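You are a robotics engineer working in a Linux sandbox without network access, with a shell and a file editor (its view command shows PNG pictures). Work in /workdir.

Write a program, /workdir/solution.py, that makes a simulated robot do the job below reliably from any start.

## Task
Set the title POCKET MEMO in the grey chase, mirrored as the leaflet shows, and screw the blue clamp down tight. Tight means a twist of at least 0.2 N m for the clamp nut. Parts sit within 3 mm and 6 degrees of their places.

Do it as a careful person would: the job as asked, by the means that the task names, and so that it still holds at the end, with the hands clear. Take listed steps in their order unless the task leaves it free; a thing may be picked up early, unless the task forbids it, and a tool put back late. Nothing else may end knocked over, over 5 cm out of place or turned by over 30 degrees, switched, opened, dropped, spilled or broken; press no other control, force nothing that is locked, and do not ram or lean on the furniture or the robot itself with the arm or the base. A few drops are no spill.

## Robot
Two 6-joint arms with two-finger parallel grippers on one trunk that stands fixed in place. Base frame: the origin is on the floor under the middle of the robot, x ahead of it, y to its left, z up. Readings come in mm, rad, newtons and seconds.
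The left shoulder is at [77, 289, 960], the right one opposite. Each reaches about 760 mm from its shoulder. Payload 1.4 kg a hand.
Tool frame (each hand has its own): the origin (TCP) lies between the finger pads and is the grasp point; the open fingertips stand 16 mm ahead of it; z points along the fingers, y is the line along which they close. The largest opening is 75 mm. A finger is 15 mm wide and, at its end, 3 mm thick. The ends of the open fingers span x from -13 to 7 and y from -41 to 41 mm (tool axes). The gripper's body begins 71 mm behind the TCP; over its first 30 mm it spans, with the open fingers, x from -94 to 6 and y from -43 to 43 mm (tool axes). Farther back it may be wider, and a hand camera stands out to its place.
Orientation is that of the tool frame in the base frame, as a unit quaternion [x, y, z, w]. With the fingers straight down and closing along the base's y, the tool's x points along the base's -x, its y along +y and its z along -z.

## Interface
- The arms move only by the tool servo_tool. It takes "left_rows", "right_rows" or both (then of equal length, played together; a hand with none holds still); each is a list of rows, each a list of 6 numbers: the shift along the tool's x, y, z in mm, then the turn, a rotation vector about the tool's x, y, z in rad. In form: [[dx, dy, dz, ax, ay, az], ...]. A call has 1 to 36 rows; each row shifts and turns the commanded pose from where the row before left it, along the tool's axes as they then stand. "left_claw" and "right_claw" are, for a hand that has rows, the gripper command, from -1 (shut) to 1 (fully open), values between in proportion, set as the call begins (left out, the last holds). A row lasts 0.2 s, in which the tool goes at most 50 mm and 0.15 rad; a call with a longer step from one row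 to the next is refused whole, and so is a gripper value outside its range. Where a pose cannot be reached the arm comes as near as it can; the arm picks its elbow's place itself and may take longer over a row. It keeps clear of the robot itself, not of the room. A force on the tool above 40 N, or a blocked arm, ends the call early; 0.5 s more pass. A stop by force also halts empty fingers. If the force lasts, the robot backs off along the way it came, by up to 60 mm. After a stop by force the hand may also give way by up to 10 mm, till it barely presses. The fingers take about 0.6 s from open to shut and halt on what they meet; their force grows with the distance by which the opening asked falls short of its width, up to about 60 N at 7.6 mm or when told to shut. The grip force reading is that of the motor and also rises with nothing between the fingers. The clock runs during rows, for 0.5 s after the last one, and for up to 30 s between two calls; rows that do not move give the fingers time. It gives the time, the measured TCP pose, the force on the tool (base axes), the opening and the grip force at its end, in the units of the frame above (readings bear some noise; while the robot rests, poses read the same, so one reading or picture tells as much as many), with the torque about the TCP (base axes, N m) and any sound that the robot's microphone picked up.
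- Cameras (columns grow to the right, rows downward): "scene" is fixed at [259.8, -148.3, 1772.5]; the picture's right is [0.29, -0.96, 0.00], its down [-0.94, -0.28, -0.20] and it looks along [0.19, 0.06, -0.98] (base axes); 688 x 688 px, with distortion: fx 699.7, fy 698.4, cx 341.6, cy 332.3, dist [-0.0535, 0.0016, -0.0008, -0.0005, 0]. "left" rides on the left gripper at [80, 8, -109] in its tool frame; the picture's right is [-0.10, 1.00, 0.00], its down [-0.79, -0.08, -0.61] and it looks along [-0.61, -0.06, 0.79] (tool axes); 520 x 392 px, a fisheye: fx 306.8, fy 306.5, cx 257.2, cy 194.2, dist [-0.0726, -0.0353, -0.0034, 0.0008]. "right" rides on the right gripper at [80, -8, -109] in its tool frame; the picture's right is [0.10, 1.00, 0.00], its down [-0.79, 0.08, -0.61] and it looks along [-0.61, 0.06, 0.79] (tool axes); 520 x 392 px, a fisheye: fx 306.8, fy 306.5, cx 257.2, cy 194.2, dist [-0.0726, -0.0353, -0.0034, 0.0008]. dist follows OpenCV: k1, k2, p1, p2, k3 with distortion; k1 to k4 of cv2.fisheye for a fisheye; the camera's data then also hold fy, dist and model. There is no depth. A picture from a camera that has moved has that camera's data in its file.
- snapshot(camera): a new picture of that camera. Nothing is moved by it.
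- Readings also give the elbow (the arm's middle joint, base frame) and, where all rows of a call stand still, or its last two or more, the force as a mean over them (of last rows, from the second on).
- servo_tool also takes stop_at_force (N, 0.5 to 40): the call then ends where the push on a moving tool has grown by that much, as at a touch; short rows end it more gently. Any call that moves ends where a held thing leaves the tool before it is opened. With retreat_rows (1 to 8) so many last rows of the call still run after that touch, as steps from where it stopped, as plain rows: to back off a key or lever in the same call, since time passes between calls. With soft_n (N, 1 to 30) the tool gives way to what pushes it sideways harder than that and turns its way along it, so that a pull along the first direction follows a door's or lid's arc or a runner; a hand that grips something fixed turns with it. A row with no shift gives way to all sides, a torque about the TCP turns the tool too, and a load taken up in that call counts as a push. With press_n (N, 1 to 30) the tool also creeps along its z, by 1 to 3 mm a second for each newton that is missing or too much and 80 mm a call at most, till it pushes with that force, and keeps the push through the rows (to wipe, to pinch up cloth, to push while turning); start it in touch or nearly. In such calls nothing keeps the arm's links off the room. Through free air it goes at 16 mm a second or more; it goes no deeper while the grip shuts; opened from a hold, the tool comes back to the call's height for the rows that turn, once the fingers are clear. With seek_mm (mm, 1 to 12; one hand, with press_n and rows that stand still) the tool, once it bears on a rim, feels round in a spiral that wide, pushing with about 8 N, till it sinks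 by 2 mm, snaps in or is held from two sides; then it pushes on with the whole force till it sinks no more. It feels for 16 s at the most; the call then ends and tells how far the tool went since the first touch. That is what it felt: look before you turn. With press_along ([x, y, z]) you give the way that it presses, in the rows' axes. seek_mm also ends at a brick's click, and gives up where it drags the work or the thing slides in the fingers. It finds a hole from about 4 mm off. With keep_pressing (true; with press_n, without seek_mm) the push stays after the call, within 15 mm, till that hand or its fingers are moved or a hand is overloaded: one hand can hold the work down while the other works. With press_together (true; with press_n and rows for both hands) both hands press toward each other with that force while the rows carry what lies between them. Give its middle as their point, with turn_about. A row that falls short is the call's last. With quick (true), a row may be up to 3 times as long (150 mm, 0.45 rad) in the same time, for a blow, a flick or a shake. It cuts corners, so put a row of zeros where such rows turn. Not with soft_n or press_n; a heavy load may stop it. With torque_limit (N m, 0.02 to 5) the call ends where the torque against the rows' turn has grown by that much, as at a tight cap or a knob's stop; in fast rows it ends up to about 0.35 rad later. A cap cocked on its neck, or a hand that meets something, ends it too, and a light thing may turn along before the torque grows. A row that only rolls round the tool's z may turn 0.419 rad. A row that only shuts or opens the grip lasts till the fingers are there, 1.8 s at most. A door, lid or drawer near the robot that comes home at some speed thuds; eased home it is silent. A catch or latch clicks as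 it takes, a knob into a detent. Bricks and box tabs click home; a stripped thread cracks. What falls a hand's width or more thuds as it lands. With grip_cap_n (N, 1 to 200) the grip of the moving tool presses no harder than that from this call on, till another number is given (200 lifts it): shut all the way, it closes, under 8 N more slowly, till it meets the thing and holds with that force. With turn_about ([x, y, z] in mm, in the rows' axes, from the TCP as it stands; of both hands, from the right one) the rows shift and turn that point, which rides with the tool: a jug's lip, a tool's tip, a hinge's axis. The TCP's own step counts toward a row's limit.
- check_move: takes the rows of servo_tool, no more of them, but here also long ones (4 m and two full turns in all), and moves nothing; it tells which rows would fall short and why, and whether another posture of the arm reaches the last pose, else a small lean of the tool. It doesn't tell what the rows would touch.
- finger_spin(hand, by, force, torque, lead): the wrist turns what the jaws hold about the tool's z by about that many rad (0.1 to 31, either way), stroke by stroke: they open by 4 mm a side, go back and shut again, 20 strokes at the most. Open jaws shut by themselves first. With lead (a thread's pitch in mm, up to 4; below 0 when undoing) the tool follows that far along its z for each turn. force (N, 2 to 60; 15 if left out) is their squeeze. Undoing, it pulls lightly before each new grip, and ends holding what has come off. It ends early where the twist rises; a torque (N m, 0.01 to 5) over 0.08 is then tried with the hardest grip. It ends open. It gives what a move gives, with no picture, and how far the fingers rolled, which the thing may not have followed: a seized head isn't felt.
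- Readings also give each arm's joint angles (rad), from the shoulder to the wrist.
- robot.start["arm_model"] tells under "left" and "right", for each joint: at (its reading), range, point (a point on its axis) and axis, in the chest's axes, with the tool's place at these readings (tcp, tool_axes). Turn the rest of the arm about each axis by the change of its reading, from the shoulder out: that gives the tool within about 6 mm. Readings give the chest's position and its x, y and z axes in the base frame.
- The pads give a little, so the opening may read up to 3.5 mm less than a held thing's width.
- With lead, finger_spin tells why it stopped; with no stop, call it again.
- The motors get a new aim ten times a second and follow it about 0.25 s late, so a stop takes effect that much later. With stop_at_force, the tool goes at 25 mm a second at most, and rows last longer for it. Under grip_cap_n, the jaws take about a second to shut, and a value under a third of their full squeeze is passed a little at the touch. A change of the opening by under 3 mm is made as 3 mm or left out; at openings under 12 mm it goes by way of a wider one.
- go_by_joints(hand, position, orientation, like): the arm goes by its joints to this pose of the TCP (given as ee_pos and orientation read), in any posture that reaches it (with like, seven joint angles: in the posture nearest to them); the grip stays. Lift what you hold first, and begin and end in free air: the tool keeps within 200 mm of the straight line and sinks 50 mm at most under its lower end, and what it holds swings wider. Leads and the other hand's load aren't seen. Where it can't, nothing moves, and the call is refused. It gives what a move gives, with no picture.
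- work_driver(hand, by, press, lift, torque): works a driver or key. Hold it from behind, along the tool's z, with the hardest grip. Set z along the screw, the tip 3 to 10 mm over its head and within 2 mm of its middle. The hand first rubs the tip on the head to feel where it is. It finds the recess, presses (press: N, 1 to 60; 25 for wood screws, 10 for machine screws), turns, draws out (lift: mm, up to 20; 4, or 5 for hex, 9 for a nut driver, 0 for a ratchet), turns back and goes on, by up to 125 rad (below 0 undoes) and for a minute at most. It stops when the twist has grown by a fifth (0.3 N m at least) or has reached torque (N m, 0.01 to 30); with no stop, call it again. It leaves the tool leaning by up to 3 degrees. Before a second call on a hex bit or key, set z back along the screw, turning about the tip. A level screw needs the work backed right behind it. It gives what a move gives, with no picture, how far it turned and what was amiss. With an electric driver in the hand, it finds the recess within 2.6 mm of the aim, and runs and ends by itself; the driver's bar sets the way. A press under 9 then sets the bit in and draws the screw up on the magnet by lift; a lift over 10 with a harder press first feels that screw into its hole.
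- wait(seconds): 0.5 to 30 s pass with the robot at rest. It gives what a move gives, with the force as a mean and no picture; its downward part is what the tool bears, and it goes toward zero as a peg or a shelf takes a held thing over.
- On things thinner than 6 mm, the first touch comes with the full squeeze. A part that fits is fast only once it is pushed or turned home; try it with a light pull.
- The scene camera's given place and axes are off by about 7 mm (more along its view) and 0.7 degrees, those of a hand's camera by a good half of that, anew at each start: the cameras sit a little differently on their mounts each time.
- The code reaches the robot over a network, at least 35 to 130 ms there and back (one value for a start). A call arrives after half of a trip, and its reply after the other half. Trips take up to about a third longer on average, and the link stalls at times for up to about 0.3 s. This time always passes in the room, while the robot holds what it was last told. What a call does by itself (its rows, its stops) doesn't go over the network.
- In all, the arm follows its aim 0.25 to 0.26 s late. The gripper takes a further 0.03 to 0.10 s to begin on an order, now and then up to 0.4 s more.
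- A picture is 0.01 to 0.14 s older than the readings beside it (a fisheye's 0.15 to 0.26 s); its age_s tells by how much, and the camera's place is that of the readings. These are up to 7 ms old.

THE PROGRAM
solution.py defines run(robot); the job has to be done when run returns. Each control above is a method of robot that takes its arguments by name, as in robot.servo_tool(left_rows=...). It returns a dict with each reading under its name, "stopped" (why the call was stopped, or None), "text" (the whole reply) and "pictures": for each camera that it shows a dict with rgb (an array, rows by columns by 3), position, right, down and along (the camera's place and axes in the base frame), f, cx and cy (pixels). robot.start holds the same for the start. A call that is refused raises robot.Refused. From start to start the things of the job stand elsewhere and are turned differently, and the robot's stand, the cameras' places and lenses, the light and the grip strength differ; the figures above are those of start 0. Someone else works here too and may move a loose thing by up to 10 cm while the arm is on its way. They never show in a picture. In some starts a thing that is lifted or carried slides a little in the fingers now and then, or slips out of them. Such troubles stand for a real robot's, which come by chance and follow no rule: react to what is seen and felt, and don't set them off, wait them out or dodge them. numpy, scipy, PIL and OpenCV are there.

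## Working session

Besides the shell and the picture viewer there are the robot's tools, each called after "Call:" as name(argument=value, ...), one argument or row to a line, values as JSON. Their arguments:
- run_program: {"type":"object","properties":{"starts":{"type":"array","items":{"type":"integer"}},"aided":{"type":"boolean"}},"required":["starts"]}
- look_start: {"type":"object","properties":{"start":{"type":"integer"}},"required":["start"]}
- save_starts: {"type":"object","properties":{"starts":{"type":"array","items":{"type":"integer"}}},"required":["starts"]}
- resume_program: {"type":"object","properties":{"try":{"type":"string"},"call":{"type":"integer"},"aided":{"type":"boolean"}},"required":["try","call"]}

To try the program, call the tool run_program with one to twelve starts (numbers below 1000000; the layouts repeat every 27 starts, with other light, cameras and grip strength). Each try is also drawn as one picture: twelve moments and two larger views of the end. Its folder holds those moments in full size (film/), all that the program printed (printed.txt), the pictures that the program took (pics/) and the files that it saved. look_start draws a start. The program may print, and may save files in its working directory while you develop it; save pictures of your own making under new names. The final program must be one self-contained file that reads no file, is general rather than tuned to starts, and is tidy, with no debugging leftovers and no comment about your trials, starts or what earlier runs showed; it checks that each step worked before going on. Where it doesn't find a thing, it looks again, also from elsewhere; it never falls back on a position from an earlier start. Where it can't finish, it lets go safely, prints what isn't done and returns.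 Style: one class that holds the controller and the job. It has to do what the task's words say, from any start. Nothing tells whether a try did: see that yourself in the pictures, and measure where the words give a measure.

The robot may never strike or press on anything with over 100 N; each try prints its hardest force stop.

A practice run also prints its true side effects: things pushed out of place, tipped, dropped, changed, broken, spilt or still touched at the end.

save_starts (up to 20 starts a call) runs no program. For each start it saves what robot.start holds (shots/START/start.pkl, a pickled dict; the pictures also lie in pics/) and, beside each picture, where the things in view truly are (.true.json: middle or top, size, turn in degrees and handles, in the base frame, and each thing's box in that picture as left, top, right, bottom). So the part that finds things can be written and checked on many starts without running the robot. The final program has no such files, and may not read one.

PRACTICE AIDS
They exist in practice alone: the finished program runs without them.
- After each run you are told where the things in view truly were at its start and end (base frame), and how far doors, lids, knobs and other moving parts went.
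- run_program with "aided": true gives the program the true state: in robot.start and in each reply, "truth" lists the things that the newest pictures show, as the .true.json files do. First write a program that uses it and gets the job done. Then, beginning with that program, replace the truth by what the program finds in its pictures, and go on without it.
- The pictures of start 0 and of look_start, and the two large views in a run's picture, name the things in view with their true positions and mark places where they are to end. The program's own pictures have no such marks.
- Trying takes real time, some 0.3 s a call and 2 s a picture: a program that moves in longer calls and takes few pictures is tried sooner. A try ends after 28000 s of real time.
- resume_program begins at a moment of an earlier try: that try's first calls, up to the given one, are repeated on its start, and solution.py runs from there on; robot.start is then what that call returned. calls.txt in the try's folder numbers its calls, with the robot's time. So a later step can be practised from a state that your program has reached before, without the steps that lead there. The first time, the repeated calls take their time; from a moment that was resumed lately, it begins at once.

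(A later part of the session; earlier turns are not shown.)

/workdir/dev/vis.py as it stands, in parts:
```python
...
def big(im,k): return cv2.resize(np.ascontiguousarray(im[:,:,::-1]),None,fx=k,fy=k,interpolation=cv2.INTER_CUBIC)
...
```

Call:
run_program(
  starts=[38],
  aided=true,
)

```text
start 38: the program crashed; ended at 30 s after 24 calls; force stops 0; side effects: none; picture: runs/007_start38/film.png
truly, at the start (base frame, mm): type chase middle [457.0, -21.0, 755.0], turned -96.0 degrees; letter p block middle [602.0, -148.0, 752.0], turned 110.0 degrees; letter o block middle [340.0, -211.0, 752.0], turned 52.0 degrees; letter c block middle [504.0, -158.0, 760.0], turned -113.0 degrees; letter k block middle [540.0, 44.0, 752.0], turned -46.0 degrees; letter e block middle [376.0, 164.0, 752.0], turned -38.0 degrees; letter t block middle [579.0, -79.0, 752.0], turned -128.0 degrees; type spacer middle [560.0, -11.0, 750.0], turned 55.0 degrees; letter m block middle [441.0, 150.0, 760.0], turned -16.0 degrees; letter e block middle [488.0, 114.0, 760.0], turned -96.0 degrees; letter m block middle [526.0, -53.0, 752.0], turned 0.0 degrees; letter o block middle [601.0, -4.0, 752.0], turned -57.0 degrees; type spacer middle [425.0, 108.0, 758.0], turned 74.0 degrees; line clamp middle [334.0, -49.0, 750.0], turned -97.0 degrees; clamp nut middle [379.0, -126.0, 746.0], turned 21.0 degrees; letter f block middle [447.0, -268.0, 760.0], turned -90.0 degrees
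truly, at the end (base frame, mm): type chase middle [457.0, -21.0, 755.0], turned -96.0 degrees; letter p block middle [602.0, -148.0, 752.0], turned 110.0 degrees; letter o block middle [340.0, -211.0, 752.0], turned 52.0 degrees; letter c block middle [504.0, -158.0, 760.0], turned -113.0 degrees; letter k block middle [540.0, 44.0, 752.0], turned -46.0 degrees; letter e block middle [376.0, 164.0, 752.0], turned -38.0 degrees; letter t block middle [579.0, -79.0, 752.0], turned -128.0 degrees; type spacer middle [560.0, -11.0, 750.0], turned 55.0 degrees; letter m block middle [441.0, 150.0, 760.0], turned -16.0 degrees; letter e block middle [488.0, 114.0, 760.0], turned -96.0 degrees; letter m block middle [526.0, -53.0, 752.0], turned 0.0 degrees; letter o block middle [601.0, -4.0, 752.0], turned -57.0 degrees; type spacer middle [425.0, 108.0, 758.0], turned 74.0 degrees; line clamp middle [334.0, -49.0, 750.0], turned -97.0 degrees; clamp nut middle [379.0, -126.0, 746.0], turned 21.0 degrees; letter f block middle [447.0, -268.0, 760.0], turned -90.0 degrees
[-0.83743807  0.96377074  2.43920355 -1.7969302   0.13922095 -1.56590295] [[ 6.4e-01  3.0e-02  7.7e-01  4.2e+02]
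 [ 7.7e-01 -2.0e-02 -6.4e-01  0.0e+00]
 [-0.0e+00  1.0e+00 -3.0e-02  8.5e+02]
 [ 0.0e+00  0.0e+00  0.0e+00  1.0e+00]]
Traceback (most recent call last):
  File "solution.py", line 16, in run
    c.line('left',Tl,step=20);c.wait('left',1)
    ~~~~~~^^^^^^^^^^^^^^^^^^^
  File "/workdir/dev/kin2.py", line 68, in line
    return s.play(h,qs+[qs[-1]]*rest,**k)
           ~~~~~~^^^^^^^^^^^^^^^^^^^^^^^^
  File "/workdir/dev/kin2.py", line 49, in play
    assert s.k[h].ok(q),q
           ~~~~~~~~~^^^
AssertionError: [-0.79683594  0.63871833  2.56553116 -1.59941214  0.09972749 -1.56560919]
```

```bash
cd /workdir; cat > dev/a.py <<'EOF'
import sys,pickle,glob; sys.path.insert(0,'/workdir/dev')
from kin2 import *
from vis import *
L,M=pickle.load(open(sorted(glob.glob('/workdir/runs/*'))[-1]+'/log.pkl','rb'))
print([(i,l['tag']) for i,l in enumerate(L)])
S=[l['pic']['rgb'] for l in L if l['tag']=='side']
O=[l['pic']['rgb'] for l in L if l['tag'] in('open17','open0')]
cv2.imwrite('/workdir/v/a.png',np.vstack([np.hstack([big(s[:300,60:460],2) for s in S[:2]]),np.hstack([big(s[:300,60:460],2) for s in S[2:4]]),np.hstack([big(s[130:230,210:310],4) for s in O])]))
EOF
python3 dev/a.py
```

```text
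Traceback (most recent call last):
  File "/workdir/dev/a.py", line 4, in <module>
    L,M=pickle.load(open(sorted(glob.glob('/workdir/runs/*'))[-1]+'/log.pkl','rb'))
                    ~~~~^^^^^^^^^^^^^^^^^^^^^^^^^^^^^^^^^^^^^^^^^^^^^^^^^^^^^^^^^^
FileNotFoundError: [Errno 2] No such file or directory: '/workdir/runs/007_start38/log.pkl'
```

View /workdir/v/a.png

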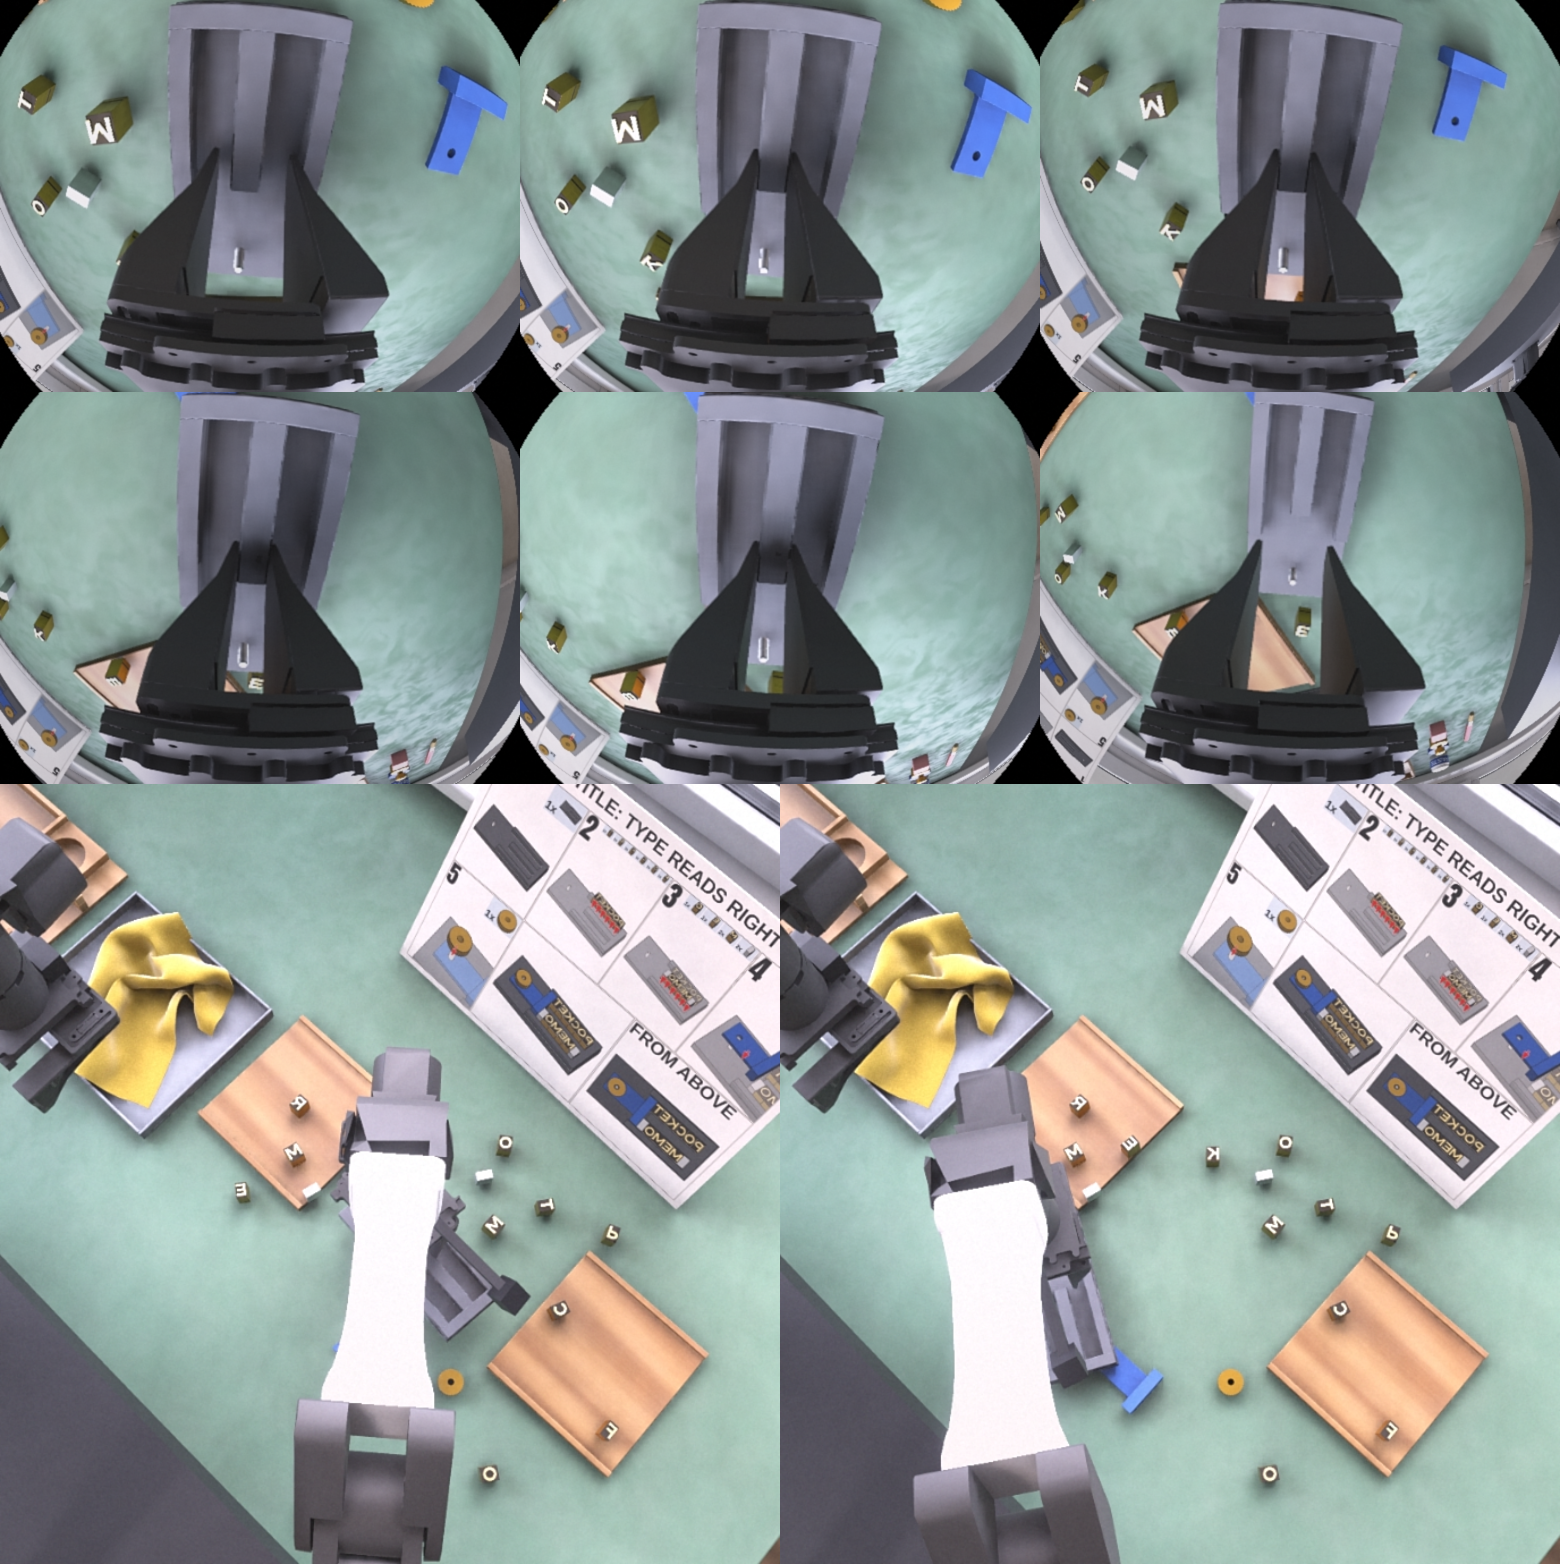

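```bash
cd /workdir; sed -i 's/D(88)/D(68)/' solution.py; rm v/a.png
```

```text
(no output)
```

Call:
run_program(
  starts=[38],
  aided=true,
)

```text
start 38: the program ran to its end; ended at 122 s after 88 calls; force stops 0; side effects: none; picture: runs/008_start38/film.png
truly, at the start (base frame, mm): type chase middle [457.0, -21.0, 755.0], turned -96.0 degrees; letter p block middle [602.0, -148.0, 752.0], turned 110.0 degrees; letter o block middle [340.0, -211.0, 752.0], turned 52.0 degrees; letter c block middle [504.0, -158.0, 760.0], turned -113.0 degrees; letter k block middle [540.0, 44.0, 752.0], turned -46.0 degrees; letter e block middle [376.0, 164.0, 752.0], turned -38.0 degrees; letter t block middle [579.0, -79.0, 752.0], turned -128.0 degrees; type spacer middle [560.0, -11.0, 750.0], turned 55.0 degrees; letter m block middle [441.0, 150.0, 760.0], turned -16.0 degrees; letter e block middle [488.0, 114.0, 760.0], turned -96.0 degrees; letter m block middle [526.0, -53.0, 752.0], turned 0.0 degrees; letter o block middle [601.0, -4.0, 752.0], turned -57.0 degrees; type spacer middle [425.0, 108.0, 758.0], turned 74.0 degrees; line clamp middle [334.0, -49.0, 750.0], turned -97.0 degrees; clamp nut middle [379.0, -126.0, 746.0], turned 21.0 degrees; letter f block middle [447.0, -268.0, 760.0], turned -90.0 degrees
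truly, at the end (base frame, mm): type chase middle [457.0, -21.0, 755.0], turned -96.0 degrees; letter p block middle [602.0, -148.0, 752.0], turned 110.0 degrees; letter o block middle [340.0, -211.0, 752.0], turned 52.0 degrees; letter c block middle [504.0, -158.0, 760.0], turned -113.0 degrees; letter k block middle [540.0, 44.0, 752.0], turned -46.0 degrees; letter e block middle [376.0, 164.0, 752.0], turned -38.0 degrees; letter t block middle [579.0, -79.0, 752.0], turned -128.0 degrees; type spacer middle [560.0, -11.0, 750.0], turned 55.0 degrees; letter m block middle [441.0, 150.0, 760.0], turned -16.0 degrees; letter e block middle [488.0, 114.0, 760.0], turned -96.0 degrees; letter m block middle [526.0, -53.0, 752.0], turned 0.0 degrees; letter o block middle [601.0, -4.0, 752.0], turned -57.0 degrees; type spacer middle [425.0, 108.0, 758.0], turned 74.0 degrees; line clamp middle [334.0, -49.0, 750.0], turned -97.0 degrees; clamp nut middle [379.0, -126.0, 746.0], turned 21.0 degrees; type board middle [495.0, -220.0, 746.0], turned -90.0 degrees
[-0.83218494  0.59262899  2.46074583 -1.09546571  0.12423944 -1.52031903] [[ 6.4e-01  2.9e-01  7.1e-01  4.2e+02]
 [ 7.7e-01 -2.4e-01 -6.0e-01  0.0e+00]
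 [-0.0e+00  9.3e-01 -3.7e-01  8.5e+02]
 [ 0.0e+00  0.0e+00  0.0e+00  1.0e+00]]
no 25 [ 0.67657637  1.22718349 -0.02919647  1.94360563 -0.          0.02155533]
no 30 [ 0.60333917  1.25724375 -0.04648817  1.93083707 -0.          0.09479253]
```

```bash
cd /workdir; python3 dev/a.py
```

```text
[(0, 'open75'), (1, 'open75'), (2, 'open55'), (3, 'open55'), (4, 'open35'), (5, 'open35'), (6, 'open17'), (7, 'open17'), (8, 'open0'), (9, 'open0'), (10, 'side'), (11, 'side'), (12, 'letter o block'), (13, 'letter o block'), (14, 'letter o block'), (15, 'letter o block'), (16, 'letter o block'), (17, 'line clamp'), (18, 'line clamp'), (19, 'line clamp'), (20, 'line clamp'), (21, 'clamp nut'), (22, 'clamp nut'), (23, 'clamp nut'), (24, 'clamp nut')]Traceback (most recent call last):
  File "/workdir/dev/a.py", line 8, in <module>
    cv2.imwrite('/workdir/v/a.png',np.vstack([np.hstack([big(s[:300,60:460],2) for s in S[:2]]),np.hstack([big(s[:300,60:460],2) for s in S[2:4]]),np.hstack([big(s[130:230,210:310],4) for s in O])]))
                                                                                                ~~~~~~~~~^^^^^^^^^^^^^^^^^^^^^^^^^^^^^^^^^^^^^^^^^
    return _nx.concatenate(arrs, 1, dtype=dtype, casting=casting)
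           ~~~~~~~~~~~~~~~^^^^^^^^^^^^^^^^^^^^^^^^^^^^^^^^^^^^^^^
ValueError: need at least one array to concatenate
```

View /workdir/v/a.png

```text
The path /workdir/v/a.png does not exist. Please provide a valid path.
```

```bash
cd /workdir; ls; ls dev runs; wc -l dev/*.py solution.py
```

```text
dev
pics
runs
shots
solution.py
start0
v
dev:
__pycache__
a.py
cal.py
chasefit.pkl
err.py
ex.py
fitchase.py
hyst.py
kin.py
kin2.py
vis.py
vis_log.py

runs:
003_start0
004_start11
004_start38
005_start38
006_start38
007_start38
008_start38
    8 dev/a.py
   40 dev/cal.py
   12 dev/err.py
   46 dev/ex.py
   72 dev/fitchase.py
   28 dev/hyst.py
   30 dev/kin.py
   84 dev/kin2.py
   74 dev/vis.py
   74 dev/vis_log.py
   34 solution.py
  502 total
```

```bash
cd /workdir; cat dev/vis.py; cat dev/kin2.py; cat solution.py; cat dev/a.py
```

```text
import numpy as np, cv2
from scipy.spatial.transform import Rotation as Rot
from scipy.ndimage import map_coordinates
def rv(v): return cv2.Rodrigues(np.asarray(v,float))[0]
def logr(R): return Rot.from_matrix(R).as_rotvec()
def T_(R=None,p=(0,0,0)):
    T=np.eye(4); 
    if R is not None: T[:3,:3]=R
    T[:3,3]=p; return T
def ap(T,P): return np.asarray(P)@T[:3,:3].T+T[:3,3]
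inv=np.linalg.inv
class View:
    def __init__(s,pic):
        s.rgb=pic['rgb']; s.f=np.array([pic['f'],pic['fy']]); s.c=np.array([pic['cx'],pic['cy']]); s.k=np.array(pic['dist']); s.fish=pic['model']=='fisheye'
        R=Rot.from_matrix(np.array([pic['right'],pic['down'],pic['along']]).T).as_matrix()
        s.T=T_(R,pic['position']); s.h,s.w=s.rgb.shape[:2]
        s.img=cv2.GaussianBlur((s.rgb.astype(np.float32)/130)**1.4/1.4,(0,0),.5)
    def proj(s,P):
        x,y,z=P[...,0],P[...,1],P[...,2]
        if s.fish:
            r=np.hypot(x,y)+1e-9; t=np.minimum(np.arctan2(r,z),1.3); t2=t*t; k=s.k
            d=t*(1+t2*(k[0]+t2*(k[1]+t2*(k[2]+t2*k[3]))))/r
            return np.stack([x*d,y*d],-1)*s.f+s.c
        x=x/z;y=y/z;r2=x*x+y*y;k=s.k;g=1+r2*(k[0]+r2*(k[1]+r2*k[4]))
        return np.stack([x*g+2*k[2]*x*y+k[3]*(r2+2*x*x),y*g+k[2]*(r2+2*y*y)+2*k[3]*x*y],-1)*s.f+s.c
    def rays(s,uv):
        m=(np.asarray(uv,float)-s.c)/s.f; r=np.linalg.norm(m,axis=-1,keepdims=True)+1e-9
        t=np.linspace(0,1.3,400);k=s.k;t2=t*t
        td=t*(1+t2*(k[0]+t2*(k[1]+t2*(k[2]+t2*k[3]))))
        th=np.interp(r,td,t)
        return np.concatenate([m/r*np.sin(th),np.cos(th)],-1)
    def sample(s,img,uv):
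        sh=uv.shape[:-1]; m=uv.reshape(-1,sh[-1],2).astype(np.float32)
        o=cv2.remap(img,m,None,cv2.INTER_LINEAR,borderMode=cv2.BORDER_REPLICATE)
        return o.reshape(sh+img.shape[2:])
def inside(B,P): return ((P[:,None]>B[:,0])&(P[:,None]<B[:,1])).all(2).any(1)
def edges(B,step,idx=None):
    """points on creases of union of boxes: returns idx (box,axis,s1,s2,t)"""
    I=[]
    for b,(lo,hi) in enumerate(B):
        for a in range(3):
            n=max(1,int(round((hi[a]-lo[a])/step)))
            for s1 in (0,1):
                for s2 in (0,1):
                    for t in (np.arange(n)+.5)/n:
                        w=np.zeros(3);w[a]=t;w[(a+1)%3]=s1;w[(a+2)%3]=s2
                        I.append((b,a,*w))
    I=np.array(I);P,D=epts(B,I)
    e=np.eye(3);a=I[:,1].astype(int);u=e[(a+1)%3]*.05;v=e[(a+2)%3]*.05
    n=sum(inside(B,P+i*u+j*v).astype(int) for i in(-1,1) for j in (-1,1))
    return I[(n==1)|(n==3)],n[(n==1)|(n==3)]
def epts(B,I):
    b=I[:,0].astype(int);return B[b,0]+(B[b,1]-B[b,0])*I[:,2:],np.eye(3)[I[:,1].astype(int)]
def hidden(B,eye,P,m=.15):
    d=(P-eye)[:,None]; d=np.where(abs(d)<1e-9,1e-9,d)
    t0=(B[:,0]+m-eye)/d;t1=(B[:,1]-m-eye)/d
    a=np.minimum(t0,t1).max(2);b=np.maximum(t0,t1).min(2)
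    return ((a<b)&(a<1)&(b>0)).any(1)
def search(v,uv,nrm,rng,ds=.5):
    s=np.arange(-rng-1,rng+1+ds/2,ds);tan=nrm[:,::-1]*[1,-1]
    pr=sum(v.sample(v.img,uv[:,None]+nrm[:,None]*s[:,None]+tan[:,None]*t) for t in(-1.5,0,1.5))/3
    g=np.linalg.norm(pr[:,2:]-pr[:,:-2],axis=2)/(2*ds);s=s[1:-1]
    pk=(g[:,1:-1]>=g[:,:-2])&(g[:,1:-1]>=g[:,2:])
    sc=np.where(pk,np.sqrt(g[:,1:-1])*np.exp(-.5*(s[1:-1]/(.7*rng))**2),0)
    j=sc.argmax(1)+1;i=np.arange(len(j));a,b,c=g[i,j-1],g[i,j],g[i,j+1]
    off=s[j]+ds*np.clip(.5*(a-c)/np.minimum(a-2*b+c,-1e-9),-1,1)
    return off,np.where(sc.max(1)>0,b,0)
def normals(v,Pc,Dc):
    uv=v.proj(Pc);t=v.proj(Pc+.1*Dc)-uv;L=np.linalg.norm(t,axis=1,keepdims=True)+1e-9;t/=L
    return uv,t[:,::-1]*[-1,1],L[:,0]*10
def inimg(v,uv,m=4): return (uv[:,0]>m)&(uv[:,1]>m)&(uv[:,0]<v.w-m)&(uv[:,1]<v.h-m)&(np.linalg.norm(uv-v.c,axis=1)<280)
def big(im,k): return cv2.resize(np.ascontiguousarray(im[:,:,::-1]),None,fx=k,fy=k,interpolation=cv2.INTER_CUBIC)
def dots(im,uv,k,col=(0,0,255),r=1):
    for p in uv: cv2.circle(im,tuple(int(x) for x in np.round(((p+.5)*k-.5)*16)),r*16,col,-1,cv2.LINE_AA,4)
import numpy as np, cv2, pickle
from scipy.spatial.transform import Rotation as Rot
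from vis import rv,logr,T_,ap,inv
D=np.radians
FL=np.diag([-1.,1,-1])
def Rx(a): c,s=np.cos(a),np.sin(a); return np.array([[1,0,0],[0,c,-s],[0,s,c]])
def Ry(a): c,s=np.cos(a),np.sin(a); return np.array([[c,0,s],[0,1,0],[-s,0,c]])
def Rz(a): c,s=np.cos(a),np.sin(a); return np.array([[c,-s,0],[s,c,0],[0,0,1]])
def tool(p,yaw,pitch=0,roll=0): return T_(Rz(yaw)@Ry(-pitch)@Rx(roll)@FL,p)
LO=np.array([-2.5,-1.53,.27,-1.53,-1.53,-2.055]);HI=np.array([2.5,2.05,3.05,1.53,1.53,2.055])
class Kin:
    def __init__(s,h): s.sg=1 if h=='left' else -1; s.B=np.array([60,300.*s.sg,960])
    def fk(s,q):
        a,q2,q4,q5,b,c=q;f=q2+q4-.2401;t=q2+q4+q5
        r=20+264*np.sin(q2)+252.24*np.sin(f)+74*np.sin(t);z=264*np.cos(q2)+252.24*np.cos(f)+74*np.cos(t)
        R=Rz(a)@Ry(t-np.pi)@Rx(b)@Rz(c)@FL
        return T_(R,s.B+[r*np.cos(a),r*np.sin(a),z]+R@[44,0,166.25])
    def ik(s,T):
        R=T[:3,:3];P=T[:3,3]-R@[44,0,166.25]-s.B;a=np.arctan2(P[1],P[0]);M=Rz(-a)@R@FL
        b=-np.arcsin(np.clip(M[1,2],-1,1));t=np.pi+np.arctan2(M[0,2],M[2,2]);c=np.arctan2(M[1,0],M[1,1])
        r=np.hypot(P[0],P[1])-20-74*np.sin(t);z=P[2]-74*np.cos(t)
        k=(r*r+z*z-264**2-252.24**2)/(2*264*252.24)
        e=np.arccos(np.clip(k,-1,1));q2=np.arctan2(r,z)-np.arctan2(252.24*np.sin(e),264+252.24*np.cos(e))
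        q4=e+.2401 if k<1 else .2401-(k-1)
        return np.array([a,q2,q4,t-q2-q4,b,c])
    def ok(s,q,m=0): return bool(np.all(q>LO+m)&np.all(q<HI-m))
    def read(s,j): return np.array([-s.sg*j[0],j[1],j[3],j[4],s.sg*(j[5]-np.pi/2),s.sg*j[6]])
FR=np.array([6,22,16,10,8,10])*1e-3
class C:
    def __init__(s,robot):
        s.r=robot; s.last=robot.start; s.LOG=[]; s.MOV=[]
        s.k={h:Kin(h) for h in('left','right')}; s.qc={h:s.q(h) for h in s.k}
    def T(s,h): return T_(Rot.from_quat(s.last[h+'_orientation']).as_matrix(),s.last[h+'_ee_pos'])
    def q(s,h): return s.k[h].ik(s.T(h))
    def az(s,h,p): d=np.array(p[:2])-s.k[h].B[:2]; return np.arctan2(d[1],d[0])
    def call(s,name,**k):
        r=getattr(s.r,name)(**k)
        if r.get('stopped'): print(name,'STOPPED',r['stopped'])
        if 'left_ee_pos' in r: s.last=r
        return r
    def note(s,h,tag):
        s.MOV.append(dict(h=h,tag=tag,qc=s.qc[h].copy(),q=s.q(h),T=s.T(h),F=s.last[h+'_wrist_force'],M=s.last[h+'_torque'],t=s.last['clock'],w=s.last[h+'_grip_width'],g=s.last[h+'_grasp_force']))
    def goj(s,h,T,tag='goj'):
        r=s.call('go_by_joints',hand=h,position=T[:3,3].tolist(),orientation=Rot.from_matrix(T[:3,:3]).as_quat().tolist())
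        s.qc[h]=s.k[h].ik(T); s.note(h,tag); return r
    def play(s,h,qs,tag='',claw=None,**k):
        rows=[];T=s.k[h].fk(s.qc[h])
        for q in qs:
            assert s.k[h].ok(q),q
            Tn=s.k[h].fk(q);E=inv(T)@Tn;rows.append(np.r_[E[:3,3],logr(E[:3,:3])].tolist());T=Tn
        if claw is not None: k[h+'_claw']=claw/37.5-1
        r=s.call('servo_tool',**{h+'_rows':rows},**k); s.qc[h]=np.array(qs[-1]); s.note(h,tag); return r
    def jmove(s,h,q,rest=1,step=35,**k):
        q0=s.qc[h];K=s.k[h]
        for n in range(1,36):
            qs=[q0+(q-q0)*i/n for i in range(n+1)];Ts=[K.fk(x) for x in qs];E=[inv(a)@b for a,b in zip(Ts,Ts[1:])]
            if max(np.linalg.norm(e[:3,3]) for e in E)<step and max(np.linalg.norm(logr(e[:3,:3])) for e in E)<.14: break
        return s.play(h,(qs[1:]+[q]*rest)[:36],**k)
    def line(s,h,T,step=10,rest=2,**k):
        K=s.k[h];T0=s.T(h);w=logr(T0[:3,:3].T@T[:3,:3]);d=T[:3,3]-T0[:3,3]
        n=int(max(1,np.ceil(np.linalg.norm(d)/step),np.ceil(np.linalg.norm(w)/.1)))
        Q=np.array([K.ik(T_(T0[:3,:3]@rv(w*i/n),T0[:3,3]+d*i/n)) for i in range(n+1)])
        off=s.qc[h]-Q[0];qs=[]
        for i in range(n):
            dq=Q[i+1]-Q[i];off=np.where(abs(dq)>3e-4,np.sign(dq)*FR,off)
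            if i==0: qs.append(Q[0]+off)
            qs.append(Q[i+1]+off)
        return s.play(h,qs+[qs[-1]]*rest,**k)
    def settle(s,h,T,n=6,tol=.4,tag='settle'):
        K=s.k[h];qt=K.ik(T);tq=tol/np.array([400,400,400,240,170,60])
        for i in range(n):
            q=s.q(h);e=qt-q;off=s.qc[h]-q;go=abs(e)>tq
            if np.linalg.norm(s.T(h)[:3,3]-T[:3,3])<tol and abs(e).max()<.01: break
            sg=np.sign(e);new=np.where(go,qt+sg*np.maximum(sg*off,.6*FR),s.qc[h])
            s.play(h,[new]*3,tag=tag)
        s.MOV[-1]['target']=T
        return i
    def wait(s,h,t=.5,tag='wait'):
        s.call('wait',seconds=t); s.note(h,tag)
    def snap(s,cam,tag=''):
        r=s.call('snapshot',camera=cam)
        d=dict(truth=r.get('truth'),pic=dict(r['pictures'][cam]),cam=cam,tag=tag,last={k:v for k,v in s.last.items() if k!='pictures'},qc={h:q.copy() for h,q in s.qc.items()})
        s.LOG.append(d); return r
    def save(s): pickle.dump((s.LOG,s.MOV),open('log.pkl','wb'))
import sys; sys.path.insert(0,'/workdir/dev')
from kin2 import *
def run(robot):
    c=C(robot); K=c.k
    c.jmove('right',K['right'].ik(tool([300,-300,900],0)))
    c.jmove('left',K['left'].ik(tool([330,330,880],0)))
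    for w in (75,55,35,17,0):
        for h in K: c.play(h,[c.qc[h]]*6,claw=w)
        for h in K: c.snap(h,f'open{w}')
    c.play('right',[c.qc['right']],claw=75)
    # left horizontal
    a=D(-40);Tl=T_(tool([0,0,0],a,D(68))[:3,:3]@Rz(D(90)),[420,0,850])
    if Tl[0,0]<0: Tl=Tl@T_(Rz(np.pi))
    q=K['left'].ik(Tl);print(q,Tl.round(2))
    c.jmove('left',K['left'].ik(T_(Tl[:3,:3],[420,30,950])))
    c.line('left',Tl,step=20);c.wait('left',1)
    e=np.array([np.cos(D(40)),np.sin(D(40)),0]);n=np.array([-e[1],e[0],0])
    c.jmove('right',K['right'].ik(tool(np.array([420,0,925])-80*e-50*n,D(40))))
    for d,s,pit,z in ((25,-10,0,905),(0,-10,10,900),(-30,-20,20,895),(30,-50,0,890)):
        T=tool(np.array([420,0,z])+d*e+s*n,D(40),D(pit));q=K['right'].ik(T)
        if not K['right'].ok(q): print('no',d,q);continue
        c.line('right',T,step=20);c.wait('right',.7);c.snap('right','side')
    c.jmove('right',K['right'].ik(tool([300,-200,925],0)))
    c.line('left',T_(Tl[:3,:3],[420,30,950]),step=20);c.jmove('left',K['left'].ik(tool([330,330,900],0)))
    tr=robot.start['truth'];h='right'
    for t in tr:
        if t['name'] in('line clamp','clamp nut') or t['centre'][:2]==[340,-211]:
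            P=np.array(t['centre']);az=c.az(h,P)
            for dy,pit,off in ((-90,0,60),(-30,0,30),(30,20,25),(90,25,10),(0,-15,70)):
                T=tool([P[0],P[1],795],az+D(dy),D(pit));T[:2,3]+=off*np.array([np.cos(az+D(dy)),np.sin(az+D(dy))])
                q=K[h].ik(T)
                if not K[h].ok(q,.03): continue
                c.jmove(h,K[h].ik(T_(T[:3,:3],T[:3,3]+[0,0,15])));c.line(h,T);c.wait(h,.5);c.snap(h,t['name'])
    c.save()
import sys,pickle,glob; sys.path.insert(0,'/workdir/dev')
from kin2 import *
from vis import *
L,M=pickle.load(open(sorted(glob.glob('/workdir/runs/*'))[-1]+'/log.pkl','rb'))
print([(i,l['tag']) for i,l in enumerate(L)])
S=[l['pic']['rgb'] for l in L if l['tag']=='side']
O=[l['pic']['rgb'] for l in L if l['tag'] in('open17','open0')]
cv2.imwrite('/workdir/v/a.png',np.vstack([np.hstack([big(s[:300,60:460],2) for s in S[:2]]),np.hstack([big(s[:300,60:460],2) for s in S[2:4]]),np.hstack([big(s[130:230,210:310],4) for s in O])]))
```

```bash
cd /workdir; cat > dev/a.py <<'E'
import sys,pickle,glob; sys.path.insert(0,'/workdir/dev')
from kin2 import *
from vis import *
L,M=pickle.load(open('/workdir/runs/008_start38/log.pkl','rb'))
S=[l['pic']['rgb'] for l in L if l['tag']=='side']
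O=[l['pic']['rgb'] for l in L if l['tag'] in('open17','open0')]
cv2.imwrite('/workdir/v/a.png',np.vstack([np.hstack([big(s[:300,60:460],2) for s in S[:2]]),np.hstack([big(s[130:230,210:310],4) for s in O])]))
cv2.imwrite('/workdir/v/b.png',np.vstack([np.hstack([big(L[i]['pic']['rgb'],1) for i in r]) for r in((1,3,5),(12,13,14),(15,16,17))]))
cv2.imwrite('/workdir/v/c.png',np.vstack([np.hstack([big(L[i]['pic']['rgb'],1) for i in r]) for r in((18,19,20),(21,22,23))]))
E
python3 dev/a.py
```

```text
(no output)
```

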